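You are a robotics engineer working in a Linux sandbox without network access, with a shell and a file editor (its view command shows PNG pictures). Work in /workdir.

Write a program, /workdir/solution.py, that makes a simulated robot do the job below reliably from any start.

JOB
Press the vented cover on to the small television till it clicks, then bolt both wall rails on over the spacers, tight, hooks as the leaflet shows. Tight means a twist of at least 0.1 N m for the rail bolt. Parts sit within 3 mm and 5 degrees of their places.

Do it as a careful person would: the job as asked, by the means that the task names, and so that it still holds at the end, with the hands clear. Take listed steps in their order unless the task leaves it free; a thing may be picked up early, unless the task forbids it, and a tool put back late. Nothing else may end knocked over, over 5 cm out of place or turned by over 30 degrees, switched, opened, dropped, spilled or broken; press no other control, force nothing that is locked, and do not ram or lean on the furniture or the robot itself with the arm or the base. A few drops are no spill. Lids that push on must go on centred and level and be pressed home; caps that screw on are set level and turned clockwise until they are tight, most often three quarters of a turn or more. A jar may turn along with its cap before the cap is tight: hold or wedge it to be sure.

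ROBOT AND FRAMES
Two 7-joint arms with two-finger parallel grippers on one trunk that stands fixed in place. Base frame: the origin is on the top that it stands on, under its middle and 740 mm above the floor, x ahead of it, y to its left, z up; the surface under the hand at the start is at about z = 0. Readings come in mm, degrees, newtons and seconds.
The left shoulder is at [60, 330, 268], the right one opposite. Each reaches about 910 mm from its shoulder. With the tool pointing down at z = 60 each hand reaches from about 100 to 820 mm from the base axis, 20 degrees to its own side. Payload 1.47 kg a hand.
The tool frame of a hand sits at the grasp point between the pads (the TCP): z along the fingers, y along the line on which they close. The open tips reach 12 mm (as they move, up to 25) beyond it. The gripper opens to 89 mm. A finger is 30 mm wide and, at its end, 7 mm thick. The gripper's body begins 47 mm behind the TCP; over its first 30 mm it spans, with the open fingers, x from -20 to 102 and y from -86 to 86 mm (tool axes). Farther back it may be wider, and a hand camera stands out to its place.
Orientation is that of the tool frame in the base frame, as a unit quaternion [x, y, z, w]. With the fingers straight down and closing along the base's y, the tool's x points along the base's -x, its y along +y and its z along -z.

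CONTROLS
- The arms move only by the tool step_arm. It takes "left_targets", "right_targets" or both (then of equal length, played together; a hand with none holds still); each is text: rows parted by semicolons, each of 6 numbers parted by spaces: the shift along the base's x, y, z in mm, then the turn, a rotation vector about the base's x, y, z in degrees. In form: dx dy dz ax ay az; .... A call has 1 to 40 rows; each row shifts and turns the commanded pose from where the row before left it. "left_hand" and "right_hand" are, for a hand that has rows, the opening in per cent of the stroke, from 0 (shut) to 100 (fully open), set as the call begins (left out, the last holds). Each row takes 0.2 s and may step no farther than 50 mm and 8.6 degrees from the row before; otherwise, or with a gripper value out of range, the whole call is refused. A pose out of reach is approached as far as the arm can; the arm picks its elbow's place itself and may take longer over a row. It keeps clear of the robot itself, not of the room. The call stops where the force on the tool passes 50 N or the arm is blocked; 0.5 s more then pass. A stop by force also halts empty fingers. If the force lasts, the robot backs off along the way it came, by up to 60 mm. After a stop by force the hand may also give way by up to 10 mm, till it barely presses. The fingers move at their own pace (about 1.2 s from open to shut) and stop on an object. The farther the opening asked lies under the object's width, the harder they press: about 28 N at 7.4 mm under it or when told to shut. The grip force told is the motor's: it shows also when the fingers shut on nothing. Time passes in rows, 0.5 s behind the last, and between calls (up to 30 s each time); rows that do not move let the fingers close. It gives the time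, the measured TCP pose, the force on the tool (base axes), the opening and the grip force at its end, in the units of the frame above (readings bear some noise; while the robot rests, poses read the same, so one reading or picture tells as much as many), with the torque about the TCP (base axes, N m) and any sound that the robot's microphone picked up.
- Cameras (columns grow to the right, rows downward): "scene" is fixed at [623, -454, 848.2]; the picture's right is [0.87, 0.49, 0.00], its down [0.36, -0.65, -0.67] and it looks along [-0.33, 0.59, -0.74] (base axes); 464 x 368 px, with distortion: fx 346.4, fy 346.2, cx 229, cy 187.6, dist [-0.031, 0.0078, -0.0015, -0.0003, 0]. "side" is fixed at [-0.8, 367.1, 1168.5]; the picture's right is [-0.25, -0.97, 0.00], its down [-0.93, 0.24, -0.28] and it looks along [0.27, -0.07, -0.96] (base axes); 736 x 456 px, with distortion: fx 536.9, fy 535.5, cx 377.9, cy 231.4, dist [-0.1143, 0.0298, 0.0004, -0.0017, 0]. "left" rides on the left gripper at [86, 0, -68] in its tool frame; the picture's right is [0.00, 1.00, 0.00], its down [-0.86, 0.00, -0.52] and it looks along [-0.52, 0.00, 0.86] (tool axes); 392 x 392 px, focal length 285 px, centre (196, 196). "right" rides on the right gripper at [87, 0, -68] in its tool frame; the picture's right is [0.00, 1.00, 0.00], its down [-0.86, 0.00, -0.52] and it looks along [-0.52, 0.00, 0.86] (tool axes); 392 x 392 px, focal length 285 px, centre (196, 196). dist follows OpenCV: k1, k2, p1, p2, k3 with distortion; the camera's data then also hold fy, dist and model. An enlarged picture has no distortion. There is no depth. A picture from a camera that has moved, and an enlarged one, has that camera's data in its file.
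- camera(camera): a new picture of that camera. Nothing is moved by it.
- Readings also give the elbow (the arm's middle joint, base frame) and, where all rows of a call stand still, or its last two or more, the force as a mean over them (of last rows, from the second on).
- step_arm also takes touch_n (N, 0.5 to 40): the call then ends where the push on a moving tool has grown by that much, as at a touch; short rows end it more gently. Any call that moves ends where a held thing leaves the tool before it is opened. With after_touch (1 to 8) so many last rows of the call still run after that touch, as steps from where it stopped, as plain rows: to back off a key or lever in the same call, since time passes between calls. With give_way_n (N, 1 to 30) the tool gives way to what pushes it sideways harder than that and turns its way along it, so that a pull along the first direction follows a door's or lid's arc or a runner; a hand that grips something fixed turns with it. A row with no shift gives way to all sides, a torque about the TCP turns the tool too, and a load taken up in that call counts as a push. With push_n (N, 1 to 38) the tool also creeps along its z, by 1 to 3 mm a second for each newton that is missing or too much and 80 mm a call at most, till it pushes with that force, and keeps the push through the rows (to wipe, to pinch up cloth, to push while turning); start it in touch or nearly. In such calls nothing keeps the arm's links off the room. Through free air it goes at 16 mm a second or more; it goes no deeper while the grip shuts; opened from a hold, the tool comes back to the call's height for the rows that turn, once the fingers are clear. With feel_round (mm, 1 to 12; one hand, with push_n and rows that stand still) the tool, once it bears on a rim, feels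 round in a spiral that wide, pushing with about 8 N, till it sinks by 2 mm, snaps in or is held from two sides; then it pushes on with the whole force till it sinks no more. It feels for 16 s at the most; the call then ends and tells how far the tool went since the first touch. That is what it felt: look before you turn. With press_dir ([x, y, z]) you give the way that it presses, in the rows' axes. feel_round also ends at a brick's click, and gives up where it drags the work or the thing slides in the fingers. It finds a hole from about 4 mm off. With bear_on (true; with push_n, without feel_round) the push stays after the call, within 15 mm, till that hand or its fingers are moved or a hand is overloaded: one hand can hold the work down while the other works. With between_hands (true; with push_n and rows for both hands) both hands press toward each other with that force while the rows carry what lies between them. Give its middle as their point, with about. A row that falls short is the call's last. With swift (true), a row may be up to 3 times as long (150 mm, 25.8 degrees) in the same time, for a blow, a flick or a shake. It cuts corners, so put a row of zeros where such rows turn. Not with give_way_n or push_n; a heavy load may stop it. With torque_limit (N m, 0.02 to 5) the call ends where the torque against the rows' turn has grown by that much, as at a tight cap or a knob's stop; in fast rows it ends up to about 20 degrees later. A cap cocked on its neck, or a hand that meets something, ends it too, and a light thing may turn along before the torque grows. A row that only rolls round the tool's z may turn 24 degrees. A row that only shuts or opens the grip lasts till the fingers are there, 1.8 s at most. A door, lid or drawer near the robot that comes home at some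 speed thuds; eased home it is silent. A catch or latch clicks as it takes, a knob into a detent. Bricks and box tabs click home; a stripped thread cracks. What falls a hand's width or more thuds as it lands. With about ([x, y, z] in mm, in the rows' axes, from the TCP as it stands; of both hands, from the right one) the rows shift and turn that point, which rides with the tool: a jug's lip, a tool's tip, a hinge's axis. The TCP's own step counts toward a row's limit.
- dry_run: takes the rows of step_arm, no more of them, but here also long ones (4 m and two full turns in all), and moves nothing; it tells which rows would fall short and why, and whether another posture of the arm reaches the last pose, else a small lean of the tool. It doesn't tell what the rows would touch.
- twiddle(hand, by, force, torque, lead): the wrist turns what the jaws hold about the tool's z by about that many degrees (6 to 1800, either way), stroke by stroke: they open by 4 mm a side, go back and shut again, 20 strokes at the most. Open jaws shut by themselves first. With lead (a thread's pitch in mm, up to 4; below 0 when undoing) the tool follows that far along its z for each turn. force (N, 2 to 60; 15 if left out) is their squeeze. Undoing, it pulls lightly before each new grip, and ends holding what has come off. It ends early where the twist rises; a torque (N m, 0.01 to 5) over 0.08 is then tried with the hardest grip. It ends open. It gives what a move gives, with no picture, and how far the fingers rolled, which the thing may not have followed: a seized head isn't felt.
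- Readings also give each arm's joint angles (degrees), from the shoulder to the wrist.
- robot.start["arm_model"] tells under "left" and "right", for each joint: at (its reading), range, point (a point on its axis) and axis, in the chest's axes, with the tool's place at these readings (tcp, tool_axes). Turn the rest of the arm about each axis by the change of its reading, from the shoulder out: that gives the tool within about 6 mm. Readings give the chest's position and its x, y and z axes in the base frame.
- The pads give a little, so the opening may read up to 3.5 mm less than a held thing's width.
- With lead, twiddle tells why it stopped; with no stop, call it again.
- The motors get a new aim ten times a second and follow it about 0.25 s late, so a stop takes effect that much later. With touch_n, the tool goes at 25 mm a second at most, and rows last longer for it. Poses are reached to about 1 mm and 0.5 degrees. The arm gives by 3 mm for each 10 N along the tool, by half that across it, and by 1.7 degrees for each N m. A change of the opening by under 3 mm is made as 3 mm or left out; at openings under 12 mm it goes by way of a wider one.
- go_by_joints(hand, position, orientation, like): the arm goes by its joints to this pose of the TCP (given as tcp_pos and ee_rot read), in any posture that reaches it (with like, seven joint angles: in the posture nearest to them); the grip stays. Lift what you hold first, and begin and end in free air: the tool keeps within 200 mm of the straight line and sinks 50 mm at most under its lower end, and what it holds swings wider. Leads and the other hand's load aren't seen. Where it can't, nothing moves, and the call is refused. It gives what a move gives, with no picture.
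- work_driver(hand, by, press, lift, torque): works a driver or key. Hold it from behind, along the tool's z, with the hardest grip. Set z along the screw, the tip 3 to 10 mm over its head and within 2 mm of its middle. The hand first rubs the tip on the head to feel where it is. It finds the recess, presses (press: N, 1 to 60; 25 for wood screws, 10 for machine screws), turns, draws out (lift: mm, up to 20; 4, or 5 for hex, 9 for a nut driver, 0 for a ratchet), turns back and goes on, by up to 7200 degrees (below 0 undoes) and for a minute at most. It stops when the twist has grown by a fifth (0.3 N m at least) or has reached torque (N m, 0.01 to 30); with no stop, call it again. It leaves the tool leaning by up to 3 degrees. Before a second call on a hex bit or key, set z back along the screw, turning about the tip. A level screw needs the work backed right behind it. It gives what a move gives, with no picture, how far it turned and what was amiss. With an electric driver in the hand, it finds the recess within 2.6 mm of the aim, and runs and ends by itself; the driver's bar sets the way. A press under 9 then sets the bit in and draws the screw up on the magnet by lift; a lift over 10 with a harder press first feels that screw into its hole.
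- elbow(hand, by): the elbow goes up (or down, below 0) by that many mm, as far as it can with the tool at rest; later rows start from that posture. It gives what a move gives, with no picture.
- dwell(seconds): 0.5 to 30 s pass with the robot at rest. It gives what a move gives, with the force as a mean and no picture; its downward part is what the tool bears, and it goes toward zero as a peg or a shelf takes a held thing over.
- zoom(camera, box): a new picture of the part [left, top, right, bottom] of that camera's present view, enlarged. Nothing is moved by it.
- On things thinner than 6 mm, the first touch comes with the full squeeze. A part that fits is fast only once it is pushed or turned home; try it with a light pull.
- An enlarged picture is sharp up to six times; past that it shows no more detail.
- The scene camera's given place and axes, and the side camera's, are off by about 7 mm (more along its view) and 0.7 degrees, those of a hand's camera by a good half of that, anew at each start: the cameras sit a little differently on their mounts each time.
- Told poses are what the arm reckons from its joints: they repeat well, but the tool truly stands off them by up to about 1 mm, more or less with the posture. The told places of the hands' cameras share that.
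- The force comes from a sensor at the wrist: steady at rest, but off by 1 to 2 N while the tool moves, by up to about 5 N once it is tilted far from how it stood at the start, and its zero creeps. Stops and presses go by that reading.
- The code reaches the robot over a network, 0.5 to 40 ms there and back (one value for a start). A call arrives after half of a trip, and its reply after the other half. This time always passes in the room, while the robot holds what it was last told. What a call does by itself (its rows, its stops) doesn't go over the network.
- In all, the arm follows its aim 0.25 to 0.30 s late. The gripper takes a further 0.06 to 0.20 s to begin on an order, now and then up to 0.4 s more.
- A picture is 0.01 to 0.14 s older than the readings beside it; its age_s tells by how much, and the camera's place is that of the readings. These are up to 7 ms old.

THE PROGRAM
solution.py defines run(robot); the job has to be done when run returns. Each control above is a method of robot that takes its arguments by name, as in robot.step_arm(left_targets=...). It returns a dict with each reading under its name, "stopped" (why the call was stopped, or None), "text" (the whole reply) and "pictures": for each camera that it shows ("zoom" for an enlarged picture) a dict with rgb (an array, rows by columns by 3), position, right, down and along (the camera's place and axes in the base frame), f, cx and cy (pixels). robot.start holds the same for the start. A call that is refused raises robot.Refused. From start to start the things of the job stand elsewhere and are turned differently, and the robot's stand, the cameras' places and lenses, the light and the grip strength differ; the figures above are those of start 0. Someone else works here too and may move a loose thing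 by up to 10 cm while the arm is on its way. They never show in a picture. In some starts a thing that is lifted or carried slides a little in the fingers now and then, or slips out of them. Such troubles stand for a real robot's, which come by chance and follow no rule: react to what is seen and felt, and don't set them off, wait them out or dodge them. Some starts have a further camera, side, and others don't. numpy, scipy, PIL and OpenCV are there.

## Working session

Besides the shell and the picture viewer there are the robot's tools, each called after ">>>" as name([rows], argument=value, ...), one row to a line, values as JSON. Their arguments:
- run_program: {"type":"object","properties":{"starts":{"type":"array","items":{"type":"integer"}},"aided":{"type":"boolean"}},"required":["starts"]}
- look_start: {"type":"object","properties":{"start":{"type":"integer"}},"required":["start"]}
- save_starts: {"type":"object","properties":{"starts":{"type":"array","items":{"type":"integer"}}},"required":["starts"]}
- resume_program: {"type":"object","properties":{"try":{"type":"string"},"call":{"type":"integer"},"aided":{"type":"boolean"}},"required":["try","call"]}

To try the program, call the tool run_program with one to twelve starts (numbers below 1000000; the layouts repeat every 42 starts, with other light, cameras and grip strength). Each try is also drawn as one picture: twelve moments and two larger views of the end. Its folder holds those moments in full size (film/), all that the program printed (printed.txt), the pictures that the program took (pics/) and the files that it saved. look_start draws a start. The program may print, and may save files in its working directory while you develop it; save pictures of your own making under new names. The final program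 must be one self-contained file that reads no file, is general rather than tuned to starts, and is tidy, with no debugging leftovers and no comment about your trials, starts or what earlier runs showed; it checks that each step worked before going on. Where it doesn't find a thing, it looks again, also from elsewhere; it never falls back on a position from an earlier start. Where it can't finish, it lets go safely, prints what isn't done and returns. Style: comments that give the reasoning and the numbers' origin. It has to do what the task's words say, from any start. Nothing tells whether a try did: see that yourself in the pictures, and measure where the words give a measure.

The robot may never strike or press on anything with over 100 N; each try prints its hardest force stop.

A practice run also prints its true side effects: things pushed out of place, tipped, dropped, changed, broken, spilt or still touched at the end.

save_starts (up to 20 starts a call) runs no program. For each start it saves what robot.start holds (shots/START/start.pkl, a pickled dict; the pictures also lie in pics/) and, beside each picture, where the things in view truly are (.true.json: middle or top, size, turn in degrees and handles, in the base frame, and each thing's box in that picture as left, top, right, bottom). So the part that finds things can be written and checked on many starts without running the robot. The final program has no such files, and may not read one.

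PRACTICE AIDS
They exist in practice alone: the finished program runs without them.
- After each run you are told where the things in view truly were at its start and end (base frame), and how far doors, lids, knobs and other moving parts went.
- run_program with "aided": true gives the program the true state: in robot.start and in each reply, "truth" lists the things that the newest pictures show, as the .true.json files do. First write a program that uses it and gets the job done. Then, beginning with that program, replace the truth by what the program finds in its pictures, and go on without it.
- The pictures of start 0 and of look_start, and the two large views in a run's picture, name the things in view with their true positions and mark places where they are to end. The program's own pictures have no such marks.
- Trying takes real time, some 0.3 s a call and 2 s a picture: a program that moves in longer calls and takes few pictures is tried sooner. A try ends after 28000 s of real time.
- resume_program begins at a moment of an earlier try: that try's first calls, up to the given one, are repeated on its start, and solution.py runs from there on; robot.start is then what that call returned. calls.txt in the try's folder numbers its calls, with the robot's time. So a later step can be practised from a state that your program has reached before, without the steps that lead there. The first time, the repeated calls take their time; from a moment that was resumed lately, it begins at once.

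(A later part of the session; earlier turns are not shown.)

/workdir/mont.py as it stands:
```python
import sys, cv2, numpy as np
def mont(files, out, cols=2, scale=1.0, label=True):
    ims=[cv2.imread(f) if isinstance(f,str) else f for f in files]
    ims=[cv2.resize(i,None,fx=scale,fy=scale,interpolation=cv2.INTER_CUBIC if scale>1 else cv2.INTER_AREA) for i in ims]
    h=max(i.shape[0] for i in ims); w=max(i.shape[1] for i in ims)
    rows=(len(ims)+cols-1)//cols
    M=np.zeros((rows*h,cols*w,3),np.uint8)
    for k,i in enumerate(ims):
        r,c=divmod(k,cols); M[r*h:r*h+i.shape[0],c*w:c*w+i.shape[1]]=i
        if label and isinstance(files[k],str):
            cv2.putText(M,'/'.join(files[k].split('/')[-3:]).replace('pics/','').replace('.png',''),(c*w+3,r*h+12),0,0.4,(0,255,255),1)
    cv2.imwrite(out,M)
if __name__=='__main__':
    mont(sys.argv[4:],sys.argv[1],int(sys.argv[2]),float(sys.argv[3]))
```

View /workdir/v/a.png

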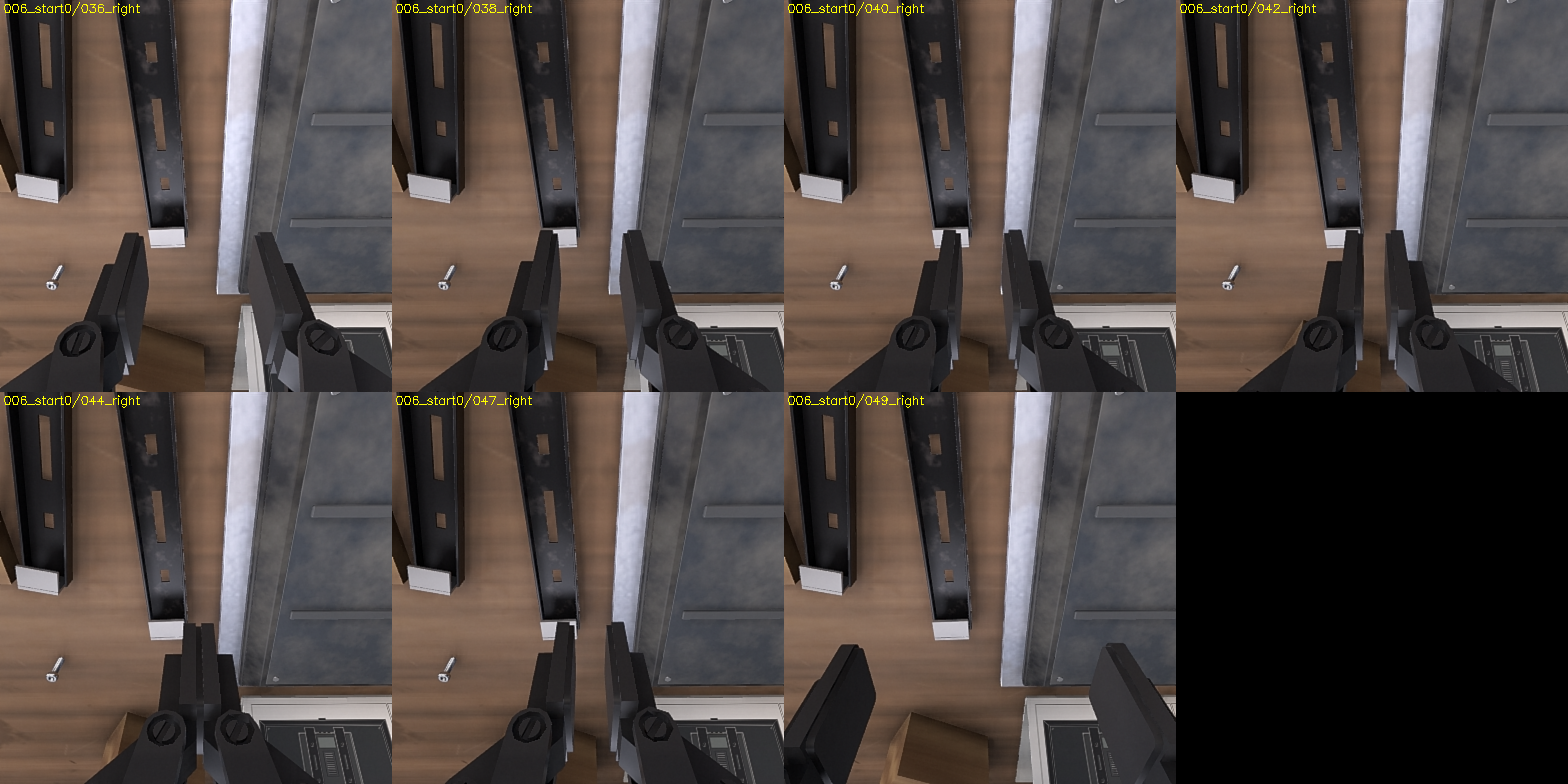

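```bash
cd /workdir; python3 mont.py v/a.png 7 0.6 $(for i in $(seq 1 42); do echo shots/$i/pics/000_right.png; done); python3 - <<'E'
import pickle,numpy as np
from scipy.spatial.transform import Rotation as Rot
for s in range(0,46,4):
    st=pickle.load(open(f'/workdir/shots/{s}/start.pkl','rb'))
    for h in('left','right'):
        p=st['pictures'][h]; R=Rot.from_quat(st[h+'_ee_rot'])
        print(s,h,p['f'],p['cx'],p['rgb'].shape,R.inv().apply(p['position']-st[h+'_tcp_pos']).round(1),R.inv().apply(p['along']).round(3),R.inv().apply(p['right']).round(3),st[h+'_joint angles'],st['arm_model'][h]['point'][0])
E
```

```text
0 left 284.6 196.0 (392, 392, 3) [ 86.3   0.2 -68.1] [-0.516  0.002  0.857] [ 0.001  1.    -0.002] [-45.2, -22.0, 12.1, 124.9, 4.7, 76.7, 145.1] [60.0, 330.0, 0.0]
0 right 284.6 196.0 (392, 392, 3) [ 87.4  -0.3 -67.8] [-0.517  0.001  0.856] [ 0.001  1.    -0.001] [44.7, 4.5, 4.7, 101.1, -0.4, 74.3, -130.5] [60.0, -330.0, 0.0]
4 left 284.6 196.0 (392, 392, 3) [ 87.    0.2 -68.5] [-0.518 -0.002  0.855] [-0.001  1.     0.002] [-45.7, -22.3, 11.9, 123.9, 4.6, 78.0, 144.5] [60.0, 330.0, 0.0]
4 right 284.6 196.0 (392, 392, 3) [ 85.4  -0.1 -67.7] [-0.518 -0.001  0.855] [-0.001  1.     0.001] [33.2, 11.3, 9.0, 94.1, -1.8, 74.7, -137.4] [60.0, -330.0, 0.0]
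8 left 284.6 196.0 (392, 392, 3) [ 86.8   0.3 -68.3] [-0.518 -0.001  0.856] [-0.     1.     0.001] [-41.2, -14.5, 20.8, 124.4, 5.5, 69.3, 157.1] [60.0, 330.0, 0.0]
8 right 284.6 196.0 (392, 392, 3) [ 87.1  -0.5 -67.6] [-0.519 -0.001  0.855] [-0.001  1.     0.001] [15.7, 10.8, 21.3, 89.1, -3.9, 80.8, -142.7] [60.0, -330.0, 0.0]
12 left 284.6 196.0 (392, 392, 3) [ 85.9  -0.2 -68.4] [-0.518  0.001  0.856] [-0.002  1.    -0.002] [-46.0, -17.1, 28.8, 127.6, 8.8, 67.7, 158.4] [60.0, 330.0, 0.0]
12 right 284.6 196.0 (392, 392, 3) [ 86.9   0.7 -67.6] [-0.518 -0.     0.855] [-0.001  1.    -0.001] [8.2, 10.9, 24.6, 82.9, -4.5, 87.2, -147.4] [60.0, -330.0, 0.0]
16 left 284.6 196.0 (392, 392, 3) [ 86.1   0.4 -68.3] [-0.517 -0.001  0.856] [-0.001  1.     0.001] [-24.6, -9.7, 5.4, 111.0, 0.9, 78.7, 160.6] [60.0, 330.0, 0.0]
16 right 284.6 196.0 (392, 392, 3) [ 87.4   0.2 -67.8] [-0.517  0.     0.856] [-0.     1.    -0.001] [27.1, 4.7, 10.4, 96.9, -0.8, 78.5, -142.4] [60.0, -330.0, 0.0]
20 left 284.6 196.0 (392, 392, 3) [ 86.3  -0.7 -68.3] [-0.517 -0.001  0.856] [0.    1.    0.001] [61.2, -23.6, -23.1, 123.5, -9.3, 78.6, -138.3] [60.0, 330.0, 0.0]
20 right 284.6 196.0 (392, 392, 3) [ 86.4   0.9 -68. ] [-0.518  0.001  0.856] [ 0.001  1.    -0.   ] [-63.5, -14.3, 0.6, 125.9, -0.1, 68.7, 117.1] [60.0, -330.0, 0.0]
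24 left 284.6 196.0 (392, 392, 3) [ 86.3   0.2 -68.5] [-0.518 -0.     0.856] [0. 1. 0.] [-65.2, -14.8, -5.5, 109.9, -1.4, 84.8, 109.7] [60.0, 330.0, 0.0]
24 right 284.6 196.0 (392, 392, 3) [ 87.3  -0.1 -67.9] [-0.518  0.     0.855] [-0.     1.    -0.001] [41.6, 19.4, 6.2, 81.1, -2.1, 79.5, -132.2] [60.0, -330.0, 0.0]
28 left 284.6 196.0 (392, 392, 3) [ 86.5  -0.5 -68.2] [-0.517  0.     0.856] [-0.002  1.    -0.001] [-56.4, -15.7, 41.3, 121.4, 11.0, 70.9, 160.2] [60.0, 330.0, 0.0]
28 right 284.6 196.0 (392, 392, 3) [ 86.2   0.7 -67.3] [-0.516  0.     0.856] [ 0.  1. -0.] [36.2, 13.2, 7.1, 94.0, -1.7, 72.9, -136.4] [60.0, -330.0, 0.0]
32 left 284.6 196.0 (392, 392, 3) [ 87.    0.4 -68.1] [-0.518  0.     0.855] [-0.  1. -0.] [38.6, -19.1, -15.2, 121.7, -4.9, 76.8, -154.6] [60.0, 330.0, 0.0]
32 right 284.6 196.0 (392, 392, 3) [ 86.4  -0.8 -67.5] [-0.517  0.     0.856] [0.001 1.    0.   ] [57.6, -26.5, -20.2, 118.8, -9.0, 86.4, -139.9] [60.0, -330.0, 0.0]
36 left 284.6 196.0 (392, 392, 3) [ 87.    0.1 -68.5] [-0.519 -0.003  0.855] [-0.002  1.     0.002] [27.9, 7.2, 11.5, 97.0, -1.5, 76.0, -140.3] [60.0, 330.0, 0.0]
36 right 284.6 196.0 (392, 392, 3) [ 86.2  -0.4 -68. ] [-0.518 -0.002  0.855] [-0.001  1.     0.002] [-78.4, -15.3, -2.0, 119.4, -0.5, 75.8, 99.8] [60.0, -330.0, 0.0]
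40 left 284.6 196.0 (392, 392, 3) [ 86.5  -0.2 -68.2] [-0.517 -0.     0.856] [0.001 1.    0.001] [-86.7, -15.3, -1.8, 119.8, -0.5, 75.5, 91.6] [60.0, 330.0, 0.0]
40 right 284.6 196.0 (392, 392, 3) [ 86.3   0.3 -67.7] [-0.517 -0.001  0.856] [0.001 1.    0.001] [45.4, 5.4, 4.5, 91.5, -0.5, 83.1, -130.1] [60.0, -330.0, 0.0]
44 left 284.6 196.0 (392, 392, 3) [ 87.1   0.7 -68.5] [-0.518 -0.001  0.856] [-0.001  1.     0.   ] [-85.6, -14.1, -3.0, 127.3, -0.8, 66.9, 91.9] [60.0, 330.0, 0.0]
44 right 284.6 196.0 (392, 392, 3) [ 85.4  -1.  -65.4] [-0.518 -0.001  0.856] [-0.001  1.     0.   ] [46.5, 6.0, 3.9, 93.1, -0.4, 80.9, -129.6] [60.0, -330.0, 0.0]
```

View /workdir/v/a.png

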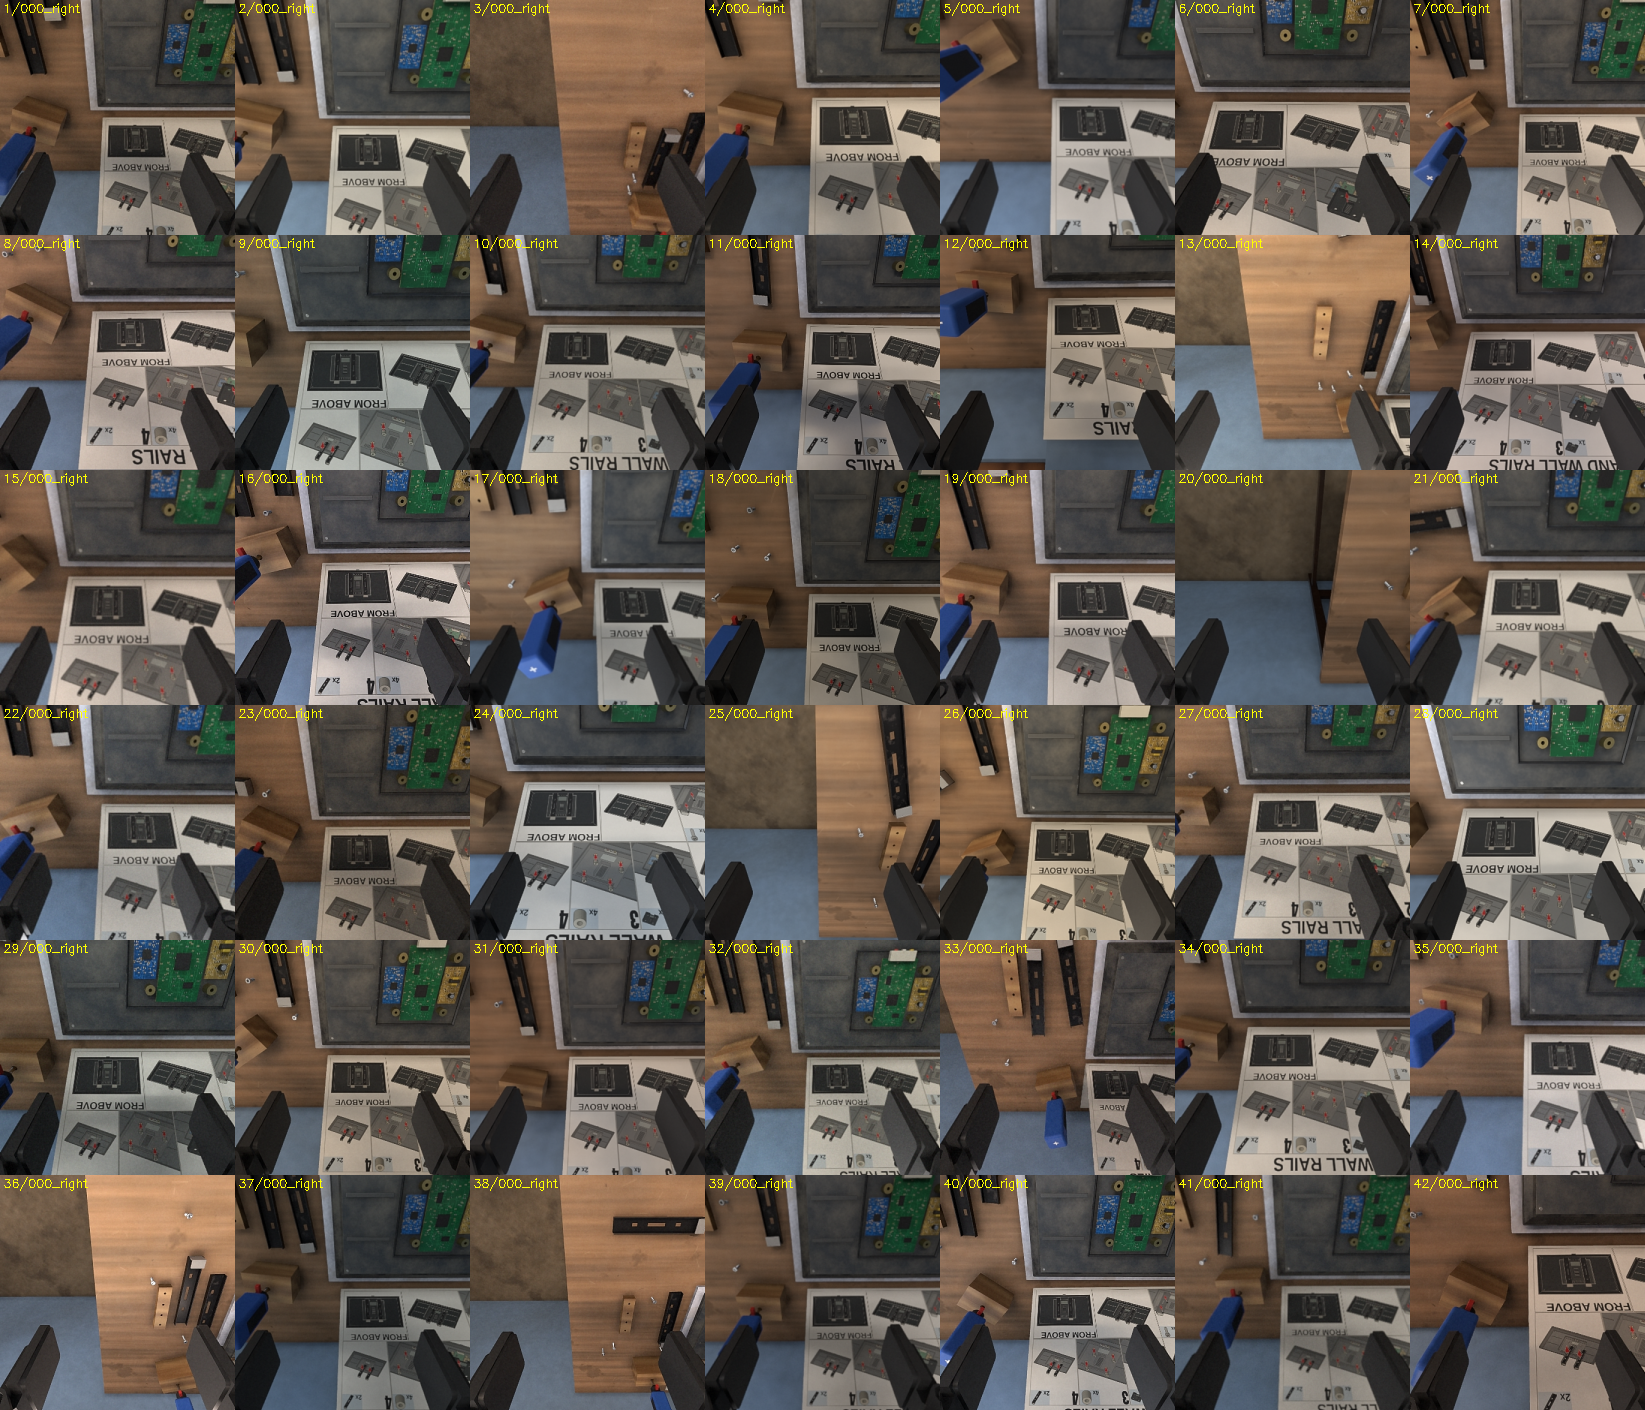

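```bash
cd /workdir; cat > lib0.py <<'E'
import numpy as np, cv2, json, pickle, time
from scipy.spatial.transform import Rotation as Rot
def pose(r,h): return np.array(r[h+'_tcp_pos'],float), Rot.from_quat(r[h+'_ee_rot'])
DOWN=Rot.from_quat([0,1,0,0])
def down(yaw,pitch=0): return Rot.from_euler('z',yaw,degrees=True)*Rot.from_euler('y',pitch,degrees=True)*DOWN
class B:
    def __init__(s,robot):
        s.r=robot; s.last=robot.start; s.log=[]
        s.cmd={h:pose(s.last,h) for h in('left','right')}
    def go(s,h,p,R=None,hand=None,step=45,**kw):
        p0,R0=s.cmd[h]
        if R is None: R=R0
        d=np.array(p,float)-p0; a=np.degrees((R*R0.inv()).as_rotvec())
        n=int(max(1,np.ceil(np.linalg.norm(d)/step),np.ceil(np.linalg.norm(a)/8)))
        rows=';'.join([' '.join('%.3f'%v for v in np.r_[d,a]/n)]*n+['0 0 0 0 0 0']*(2 if 'touch_n' not in kw else 0))
        k={h+'_targets':rows}
        if hand is not None: k[h+'_hand']=hand
        s.last=s.r.step_arm(**k,**kw)
        q,Q=pose(s.last,h)
        s.cmd[h]=(np.array(p,float),R) if s.last['stopped'] is None and np.linalg.norm(q-p)<3 else (q,Q)
        print('go',h,np.round(p,1),'->',q,s.last['stopped'],s.last[h+'_joint angles'],s.last[h+'_ft_force'],s.last[h+'_opening'])
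        return s.last
    def zoom(s,c,box,tag=''):
        r=s.r.zoom(camera=c,box=box); p=r['pictures']['zoom']
        s.log.append(dict(tag=tag,cam=c,pic=p,read={k:v for k,v in s.last.items() if k not in('pictures','text')}))
        return p
    def save(s): pickle.dump(s.log,open('log.pkl','wb'))
CAMP=np.array([86.5,0,-68.]); CAMA=np.array([-0.517,0,0.856])
def view(b,h,target,dist,yaw,pitch,size=None,hand=None,tag=''):
    R=down(yaw,pitch)
    p=np.array(target,float)-R.apply(CAMA)*dist-R.apply(CAMP)
    b.go(h,p,R,hand=hand)
    if size: return zat(b,h,target,size,tag)
def zat(b,h,target,size,tag=''):
    p,R=pose(b.last,h)
    v=R.inv().apply(np.array(target,float)-p)-CAMP
    z=v@CAMA; u=196+284.6*v[1]/z; w=196+284.6*(v@np.array([-0.856,0,-0.517]))/z
    s=min(196,max(33,284.6*size/z/2))
    u=np.clip(u,s,392-s); w=np.clip(w,s,392-s)
    return b.zoom(h,[int(x) for x in (u-s,w-s,u-s+int(2*s),w-s+int(2*s))],tag)
E
cat lib0.py > solution.py; cat >> solution.py <<'E'
def run(robot):
    b=B(robot)
    T=[357,210,55]
    b.go('right',[380,-200,330],down(0))
    b.go('left',[380,400,300],down(0))
    for d,yaw,pitch in [(260,0,0),(260,-45,0),(260,-90,0),(260,-135,0),(260,-180,0),(200,-180,25),(200,-90,30),(330,-90,10),(260,-90,-20),(200,-30,20),(200,0,0)]:
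        view(b,'left',T,d,yaw,pitch,150,tag='cal')
        if d==260 and pitch==0 and yaw in(0,-90,-180): zat(b,'left',T,260,tag='tv')
    b.go('left',[330,250,200],down(0))
    b.go('left',[330,130,170],down(0))
    H=np.array([330,130,250])
    view(b,'right',H,420,90,-58,420,tag='hand')
    zat(b,'right',[330,130,190],130,tag='hand')
    b.go('left',[330,130,170],down(-90))
    zat(b,'right',H,420,tag='hand')
    zat(b,'right',[330,130,200],200,tag='hand')
    b.go('left',[330,130,170],down(-90),hand=20);b.go('left',[330,130,170],down(-90))
    zat(b,'right',H,420,tag='hand')
    zat(b,'right',[330,130,180],100,tag='hand')
    b.go('left',[330,130,170],down(-180))
    zat(b,'right',H,420,tag='hand')
    zat(b,'right',[330,130,180],100,tag='hand')
    b.save()
E
```

```text
(no output)
```

>>> run_program(starts=[0], aided=true)

```text
start 0: the program ran to its end; ended at 44 s after 42 calls; force stops 0; side effects: none; picture: runs/007_start0/film.png
truly, at the start (base frame, mm): rail spacer middle [448.0, 501.0, 7.0], turned 147.0 degrees; rail spacer middle [109.0, 399.0, 7.0], turned 117.0 degrees; rail spacer middle [419.0, 715.0, 7.0], turned -97.0 degrees; rail spacer middle [370.0, 727.0, 7.0], turned -1.0 degrees; short wall rail middle [330.0, -80.0, 13.0], turned -88.0 degrees; short wall rail middle [283.0, -153.0, 13.0], turned -103.0 degrees; vented cover middle [309.0, 559.0, 19.0], turned 98.0 degrees; rail bolt middle [227.0, -310.0, 13.0], turned 180.0 degrees; rail bolt middle [169.0, 4.0, 13.0], turned 62.0 degrees; rail bolt middle [477.0, -190.0, 13.0], turned 119.0 degrees; rail bolt middle [152.0, -133.0, 13.0], turned 131.0 degrees; electric cross screwdriver middle [620.0, -105.0, 159.0], turned -119.0 degrees; small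 television middle [357.0, 210.0, 33.0], turned -90.0 degrees; cross screwdriver middle [544.0, 583.0, 15.0], turned -82.0 degrees; leaflet middle [631.0, 210.0, 133.0], turned -90.0 degrees; tool block middle [621.0, -106.0, 35.0], turned -119.0 degrees
truly, at the end (base frame, mm): rail spacer middle [448.0, 501.0, 7.0], turned 147.0 degrees; rail spacer middle [109.0, 399.0, 7.0], turned 117.0 degrees; rail spacer middle [419.0, 715.0, 7.0], turned -97.0 degrees; rail spacer middle [370.0, 727.0, 7.0], turned -1.0 degrees; short wall rail middle [330.0, -80.0, 13.0], turned -88.0 degrees; short wall rail middle [283.0, -153.0, 13.0], turned -103.0 degrees; vented cover middle [309.0, 559.0, 19.0], turned 98.0 degrees; rail bolt middle [227.0, -310.0, 13.0], turned 180.0 degrees; rail bolt middle [169.0, 4.0, 13.0], turned 62.0 degrees; rail bolt middle [477.0, -190.0, 13.0], turned 119.0 degrees; rail bolt middle [152.0, -133.0, 13.0], turned 131.0 degrees; small television middle [357.0, 210.0, 33.0], turned -90.0 degrees; leaflet middle [631.0, 210.0, 133.0], turned -90.0 degrees; electric cross screwdriver middle [620.0, -105.0, 159.0], turned -119.0 degrees; tool block middle [621.0, -106.0, 35.0], turned -119.0 degrees
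go right [ 380 -200  330] -> [ 380.2 -200.2  330. ] None [33.5, -26.5, -8.9, 125.1, -4.0, 80.9, -153.9] [-0.1, 0.0, 0.1] 88.8
go left [380 400 300] -> [380.1 400.5 299.8] None [-38.8, -32.1, 20.6, 132.4, 11.0, 78.3, 156.5] [0.1, 0.1, -0.1] 88.8
go left [309.1 210.  209.6] -> [308.4 209.8 209.3] None [-34.3, -60.7, 47.1, 150.4, 40.1, 82.5, 167.1] [-0.2, 0.0, -0.1] 88.8
go left [323.1 243.9 209.6] -> [322.9 243.8 209.4] None [-27.8, -50.2, 38.4, 151.7, 29.8, 73.9, 125.2] [0.0, -0.1, -0.1] 88.8
go left [357.  257.9 209.6] -> [356.6 257.7 209.6] None [-21.7, -37.6, 31.3, 148.4, 20.1, 66.3, 85.8] [0.1, -0.1, -0.3] 88.8
go left [390.9 243.9 209.6] -> [390.5 244.  209. ] None [-13.9, -26.6, 26.0, 143.0, 12.8, 62.0, 48.7] [-0.2, -0.1, -0.1] 88.8
go left [404.9 210.  209.6] -> [403.3 210.7 209.3] None [-4.6, -20.9, 22.0, 139.5, 9.0, 60.3, 11.6] [0.0, -0.1, -0.1] 88.8
go left [328.7 210.  155.7] -> [326.9 210.  155.3] None [9.5, -54.3, 31.0, 176.3, 21.1, 33.2, 18.2] [0.1, -0.1, -0.1] 88.8
go left [357.  173.  152.8] -> [356.3 172.8 152.9] None [-47.0, -48.9, 81.3, 135.5, 21.9, 71.1, 103.6] [0.0, -0.1, -0.2] 88.8
go left [357.  255.6 280.8] -> [355.6 255.4 281.2] None [-37.1, -47.6, 42.9, 136.2, 20.0, 81.9, 82.7] [-0.1, -0.2, -0.3] 88.8
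go left [357.  307.9 183.8] -> [355.7 308.  183.7] None [-36.2, -33.0, 24.5, 152.1, 34.9, 68.4, 58.2] [0.0, -0.1, 0.1] 88.8
go left [373.8 200.3 157.8] -> [373.1 199.4 157.6] None [-63.4, -32.6, 80.0, 130.3, 25.5, 78.3, 149.0] [-0.1, -0.1, -0.2] 88.8
go left [340.1 210.  158.2] -> [339.8 209.4 159.2] None [-40.7, -53.5, 58.2, 151.4, 46.2, 71.6, 164.6] [0.0, -0.1, 0.0] 88.8
go left [330 250 200] -> [329.3 249.7 200.4] None [-40.7, -56.5, 47.1, 151.1, 38.7, 78.2, 160.4] [-0.1, -0.2, -0.3] 88.8
go left [330 130 170] -> [329.4 128.7 170.7] None [-39.6, -59.6, 64.4, 143.9, 52.4, 79.1, 173.1] [0.1, -0.1, -0.2] 88.8
go right [ 330.  -186.5  293.7] -> [ 342.6 -187.1  304.6] None [96.4, -115.7, -49.4, 151.8, -58.2, 85.7, -175.4] [0.1, -0.1, 0.2] 88.8
go left [330 130 170] -> [329.8 129.5 170. ] None [-26.6, -42.1, 57.7, 146.0, 38.7, 65.5, 94.8] [-0.1, -0.3, -0.1] 88.8
go left [330 130 170] -> [329.9 129.4 170. ] None [-26.6, -42.1, 57.8, 146.0, 38.7, 65.5, 94.8] [-0.2, -0.1, -0.1] 18.0
go left [330 130 170] -> [329.8 129.5 170. ] None [-26.6, -42.1, 57.8, 146.0, 38.7, 65.5, 94.8] [-0.1, -0.2, -0.1] 18.0
go left [330 130 170] -> [329.7 129.5 170.2] None [-8.3, -29.9, 42.7, 147.7, 23.7, 57.5, 17.0] [0.1, -0.2, -0.1] 18.0
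```

```bash
cd /workdir; cat > /tmp/a.py <<'E'
import pickle,numpy as np,cv2,sys
sys.path.insert(0,'/workdir')
from mont import mont
from scipy.spatial.transform import Rotation as Rot
L=pickle.load(open('runs/007_start0/log.pkl','rb'))
for e in L:
    h=e['cam'];p=e['pic'];R=Rot.from_quat(e['read'][h+'_ee_rot'])
    print(e['tag'],R.inv().apply(p['position']-e['read'][h+'_tcp_pos']).round(1),R.inv().apply(p['along']).round(3),R.inv().apply(p['right']).round(3))
mont([e['pic']['rgb'][...,::-1] for e in L if e['tag']=='hand'],'v/a.png',4,1.1)
mont([e['pic']['rgb'][...,::-1] for e in L if e['tag']!='hand'],'v/b.png',5,0.8)
E
python3 /tmp/a.py
```

```text
cal [ 86.3   0.6 -68.1] [-0.517  0.002  0.856] [ 0.002  1.    -0.001]
tv [ 86.3   0.6 -68.1] [-0.517  0.002  0.856] [ 0.002  1.    -0.001]
cal [ 86.6   0.4 -68.2] [-0.516  0.002  0.856] [ 0.001  1.    -0.002]
cal [ 86.8   0.1 -68.2] [-0.515  0.001  0.857] [ 0.001  1.    -0.001]
tv [ 86.8   0.1 -68.2] [-0.515  0.001  0.857] [ 0.001  1.    -0.001]
cal [ 86.7  -0.4 -68.5] [-0.517  0.001  0.856] [0.001 1.    0.   ]
cal [ 86.7   0.  -68.4] [-0.517 -0.001  0.856] [0.002 1.    0.002]
tv [ 86.7   0.  -68.4] [-0.517 -0.001  0.856] [0.002 1.    0.002]
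cal [ 86.7  -0.5 -68. ] [-0.517 -0.001  0.856] [0.001 1.    0.002]
cal [ 86.9   0.1 -67.9] [-0.516 -0.002  0.857] [-0.     1.     0.002]
cal [ 86.8  -0.1 -68.1] [-0.516 -0.     0.857] [0.001 1.    0.001]
cal [ 86.6   0.4 -68.5] [-0.516 -0.001  0.857] [0.001 1.    0.002]
cal [ 86.8   0.4 -68.2] [-0.516  0.002  0.857] [ 0.002  1.    -0.001]
cal [ 86.2   0.3 -68. ] [-0.517  0.003  0.856] [ 0.002  1.    -0.002]
hand [ 87.2   0.8 -68.1] [-0.517 -0.     0.856] [-0.001  1.    -0.   ]
hand [ 87.2   0.8 -68.2] [-0.517 -0.     0.856] [-0.001  1.    -0.   ]
hand [ 87.3   0.6 -68. ] [-0.519  0.001  0.855] [ 0.     1.    -0.001]
hand [ 87.3   0.6 -68. ] [-0.519  0.001  0.855] [ 0.     1.    -0.001]
hand [ 87.3   0.6 -68. ] [-0.519  0.001  0.855] [ 0.     1.    -0.001]
hand [ 87.3   0.6 -68. ] [-0.519  0.001  0.855] [ 0.     1.    -0.001]
hand [ 87.3   0.6 -68. ] [-0.518  0.001  0.855] [ 0.     1.    -0.001]
hand [ 87.3   0.6 -68. ] [-0.518  0.001  0.855] [ 0.     1.    -0.001]
```

View /workdir/v/a.png

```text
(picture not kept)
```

View /workdir/v/b.png

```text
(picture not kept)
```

```bash
cd /workdir
cat > vis.py <<'E'
import numpy as np, cv2
from scipy.spatial.transform import Rotation as Rot
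from scipy.optimize import least_squares
def axes(p):
    A=np.array([p['right'],p['down'],p['along']],float).T
    u,_,vt=np.linalg.svd(A); return u@vt
class Cam:
    def __init__(s,p,corr=np.zeros(6)):
        s.rgb=p['rgb']; s.f=p['f']; s.c=np.array([p['cx'],p['cy']])-0.5
        s.R0=axes(p); s.p0=np.array(p['position'],float); s.set(corr)
    def set(s,corr):
        s.R=s.R0@Rot.from_rotvec(np.radians(corr[3:6])).as_matrix(); s.p=s.p0+s.R0@corr[:3]
    def proj(s,P):
        v=(np.asarray(P,float)-s.p)@s.R
        return v[...,:2]/v[...,2:]*s.f+s.c
    def ray(s,uv):
        uv=np.asarray(uv,float)
        return np.concatenate([(uv-s.c)/s.f,np.ones(uv.shape[:-1]+(1,))],-1)@s.R.T
    def hit(s,uv,z):
        d=s.ray(uv); return s.p+d*((z-s.p[2])/d[...,2])[...,None]
    def ortho(s,c,half,z,res):
        n=int(2*half/res); g=(np.arange(n)-(n-1)/2)*res
        X,Y=np.meshgrid(c[0]+g,c[1]+g,indexing='ij')
        uv=s.proj(np.stack([X,Y,np.full_like(X,z)],-1)).astype(np.float32)
        return cv2.remap(s.rgb,uv[...,0],uv[...,1],cv2.INTER_LINEAR),g
def circle(c,r,n=48):
    a=np.arange(n)*2*np.pi/n
    return np.asarray(c,float)+r*np.stack([np.cos(a),np.sin(a),0*a],-1)
def edge_circle(cam,c,r,reach,sign=0,n=48):
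    """edge points near a level circle"""
    a=np.arange(n)*2*np.pi/n; d=np.stack([np.cos(a),np.sin(a),0*a],-1)
    t=np.linspace(-reach,reach,61)
    P=np.asarray(c,float)+d[:,None]*(r+t)[None,:,None]
    uv=cam.proj(P).astype(np.float32)
    im=np.sqrt(cv2.GaussianBlur(cam.rgb.astype(np.float32),(0,0),0.7))
    pr=cv2.remap(im,uv[...,0],uv[...,1],cv2.INTER_LINEAR)
    g=np.gradient(pr,axis=1); 
    g=np.linalg.norm(g,axis=-1) if sign==0 else sign*g.sum(-1)
    g=cv2.GaussianBlur(g,(9,1),1.5)
    k=g.argmax(1); ok=(k>0)&(k<60)&(uv.min((1,2))>1)&(uv.max((1,2))<390)
    i=np.arange(n)[ok];k=k[ok]
    o=0.5*(g[i,k-1]-g[i,k+1])/(g[i,k-1]-2*g[i,k]+g[i,k+1]-1e-9)
    return cam.proj(np.asarray(c,float)+d[ok]*(r+t[k]+o*(t[1]-t[0]))[:,None])
def fit_circle(cam,c,r,reach,sign=0):
    c=np.array(c,float)
    for it in range(3):
        uv=edge_circle(cam,c,r,reach/(1+it),sign)
        if len(uv)<20: return None
        Q=cam.hit(uv,c[2])[:,:2]
        f=least_squares(lambda x:np.linalg.norm(Q-x[:2],axis=1)-x[2],[c[0],c[1],r],loss='cauchy',f_scale=0.1)
        c[:2]=f.x[:2]; r=f.x[2]
    return c,r,np.median(abs(f.fun))
E
cat > /tmp/a.py <<'E'
import pickle,sys
sys.path.insert(0,'/workdir')
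from vis import *
L=[e for e in pickle.load(open('runs/007_start0/log.pkl','rb')) if e['tag']=='cal']
B=np.array([[357+a,210+b,55.] for a in(-50,50) for b in(-50,50)])
obs=[]
for i,e in enumerate(L):
    cam=Cam(e['pic'])
    for j,c in enumerate(B):
        im,g=cam.ortho(c,16,55,0.25)
        im=im.astype(np.float32); y=np.sqrt(im[...,0]+im[...,1])
        G=np.hypot(*np.meshgrid(np.arange(-28,29)*.25,np.arange(-28,29)*.25))
        k=((G>3.2)&(G<6.5))/((G>3.2)&(G<6.5)).sum()-1.0*(G<2.2)/(G<2.2).sum()
        s=cv2.filter2D(y,-1,k); a,b=np.unravel_index(s.argmax(),s.shape)
        c0=c+[g[a],g[b],0]
        f=fit_circle(cam,c0,2.6,1.2,1); f2=fit_circle(cam,c0,7.5,1.5,-1)
        if f and f2:
            print(i,j,(f[0]-c)[:2].round(2),round(f[1],2),round(f[2],3),(f2[0]-f[0])[:2].round(2),round(f2[1],2),round(f2[2],3)) if i<4 else 0
            if f2[2]<0.1: obs.append((i,j,cam.proj(f2[0])))
for mode in('cam','tcp','mix'):
  cams=[]
  for e in L:
    p=dict(e['pic'])
    if mode!='cam':
        M=np.array([[0,1,0],[-0.856,0,-0.517],[-0.517,0,0.856]]).T
        R=Rot.from_quat(e['read']['left_ee_rot']).as_matrix() if mode=='tcp' else axes(p)@M.T
        p['position']=e['read']['left_tcp_pos']+R@[86.7,0,-68.2]
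        p['right'],p['down'],p['along']=(R@M).T
    cams.append(Cam(p))
  def res(x):
    for c in cams: c.set(x[:6])
    P=x[6:].reshape(4,3)
    return np.concatenate([(cams[i].proj(P[j])-uv)*np.linalg.norm(P[j]-cams[i].p)/cams[i].f for i,j,uv in obs])
  f=least_squares(res,np.r_[np.zeros(6),B.ravel()])
  print(mode,f.x[:6].round(2),'rms',f.fun.std().round(3)); print(f.x[6:].reshape(4,3).round(2).tolist())
  print(np.sqrt(np.diag(np.linalg.inv(f.jac.T@f.jac)))[:9].round(2)*f.fun.std())
E
python3 /tmp/a.py
```

```text
0 0 [-6.45 -0.13] 2.67 0.046 [-0.02 -0.  ] 8.25 0.05
0 1 [-6.92  2.  ] 2.77 0.065 [ 0.01 -0.  ] 8.18 0.051
0 2 [-4.67  0.18] 2.42 0.086 [-0.06 -0.01] 8.28 0.065
0 3 [-5.45  2.04] 2.62 0.085 [ 0.01 -0.06] 8.17 0.069
1 2 [-5.26 -0.68] 2.42 0.089 [0.03 0.08] 8.31 0.105
1 3 [-5.53  1.18] 2.58 0.067 [ 0.05 -0.12] 8.25 0.09
2 0 [-7.73 -2.3 ] 2.41 0.09 [-0.02  0.09] 8.25 0.084
2 1 [-8.03 -0.49] 2.63 0.046 [0.04 0.02] 8.3 0.065
2 2 [-6.   -1.42] 2.49 0.057 [0.05 0.09] 8.19 0.07
2 3 [-6.    0.01] 2.68 0.053 [0.   0.02] 8.18 0.064
3 0 [-9.12 -2.25] 2.5 0.093 [0.04 0.02] 8.31 0.063
3 2 [-6.99 -1.82] 2.51 0.07 [-0.    0.08] 8.28 0.052
3 3 [-7.41 -0.14] 2.69 0.05 [-0.03 -0.04] 8.3 0.041
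cam [-1.72 -2.32  3.29 -0.28  0.26  0.21] rms 0.171
[[299.61, 160.42, 55.71], [299.51, 260.56, 55.82], [399.74, 160.51, 55.46], [399.62, 260.64, 55.56]]
[0.16924446 0.15898722 0.59833902 0.03931942 0.03931942 0.20172573
 0.25301193 0.24275469 0.20856389]
tcp [-1.55 -2.16  4.6  -0.22  0.26  0.71] rms 0.153
[[299.23, 160.34, 54.88], [300.13, 260.31, 54.93], [399.15, 159.47, 54.78], [400.03, 259.38, 54.86]]
[0.1512821  0.14211348 0.53483569 0.03514635 0.03514635 0.18031603
 0.22463099 0.21851858 0.18642844]
mix [-1.62 -2.35  4.48 -0.27  0.28  0.42] rms 0.118
[[299.52, 160.18, 54.98], [299.74, 260.18, 55.13], [399.47, 159.98, 54.85], [399.69, 259.9, 54.96]]
[0.11669816 0.10962555 0.41256926 0.02711169 0.02711169 0.13909478
 0.17327909 0.16738524 0.14380986]
```

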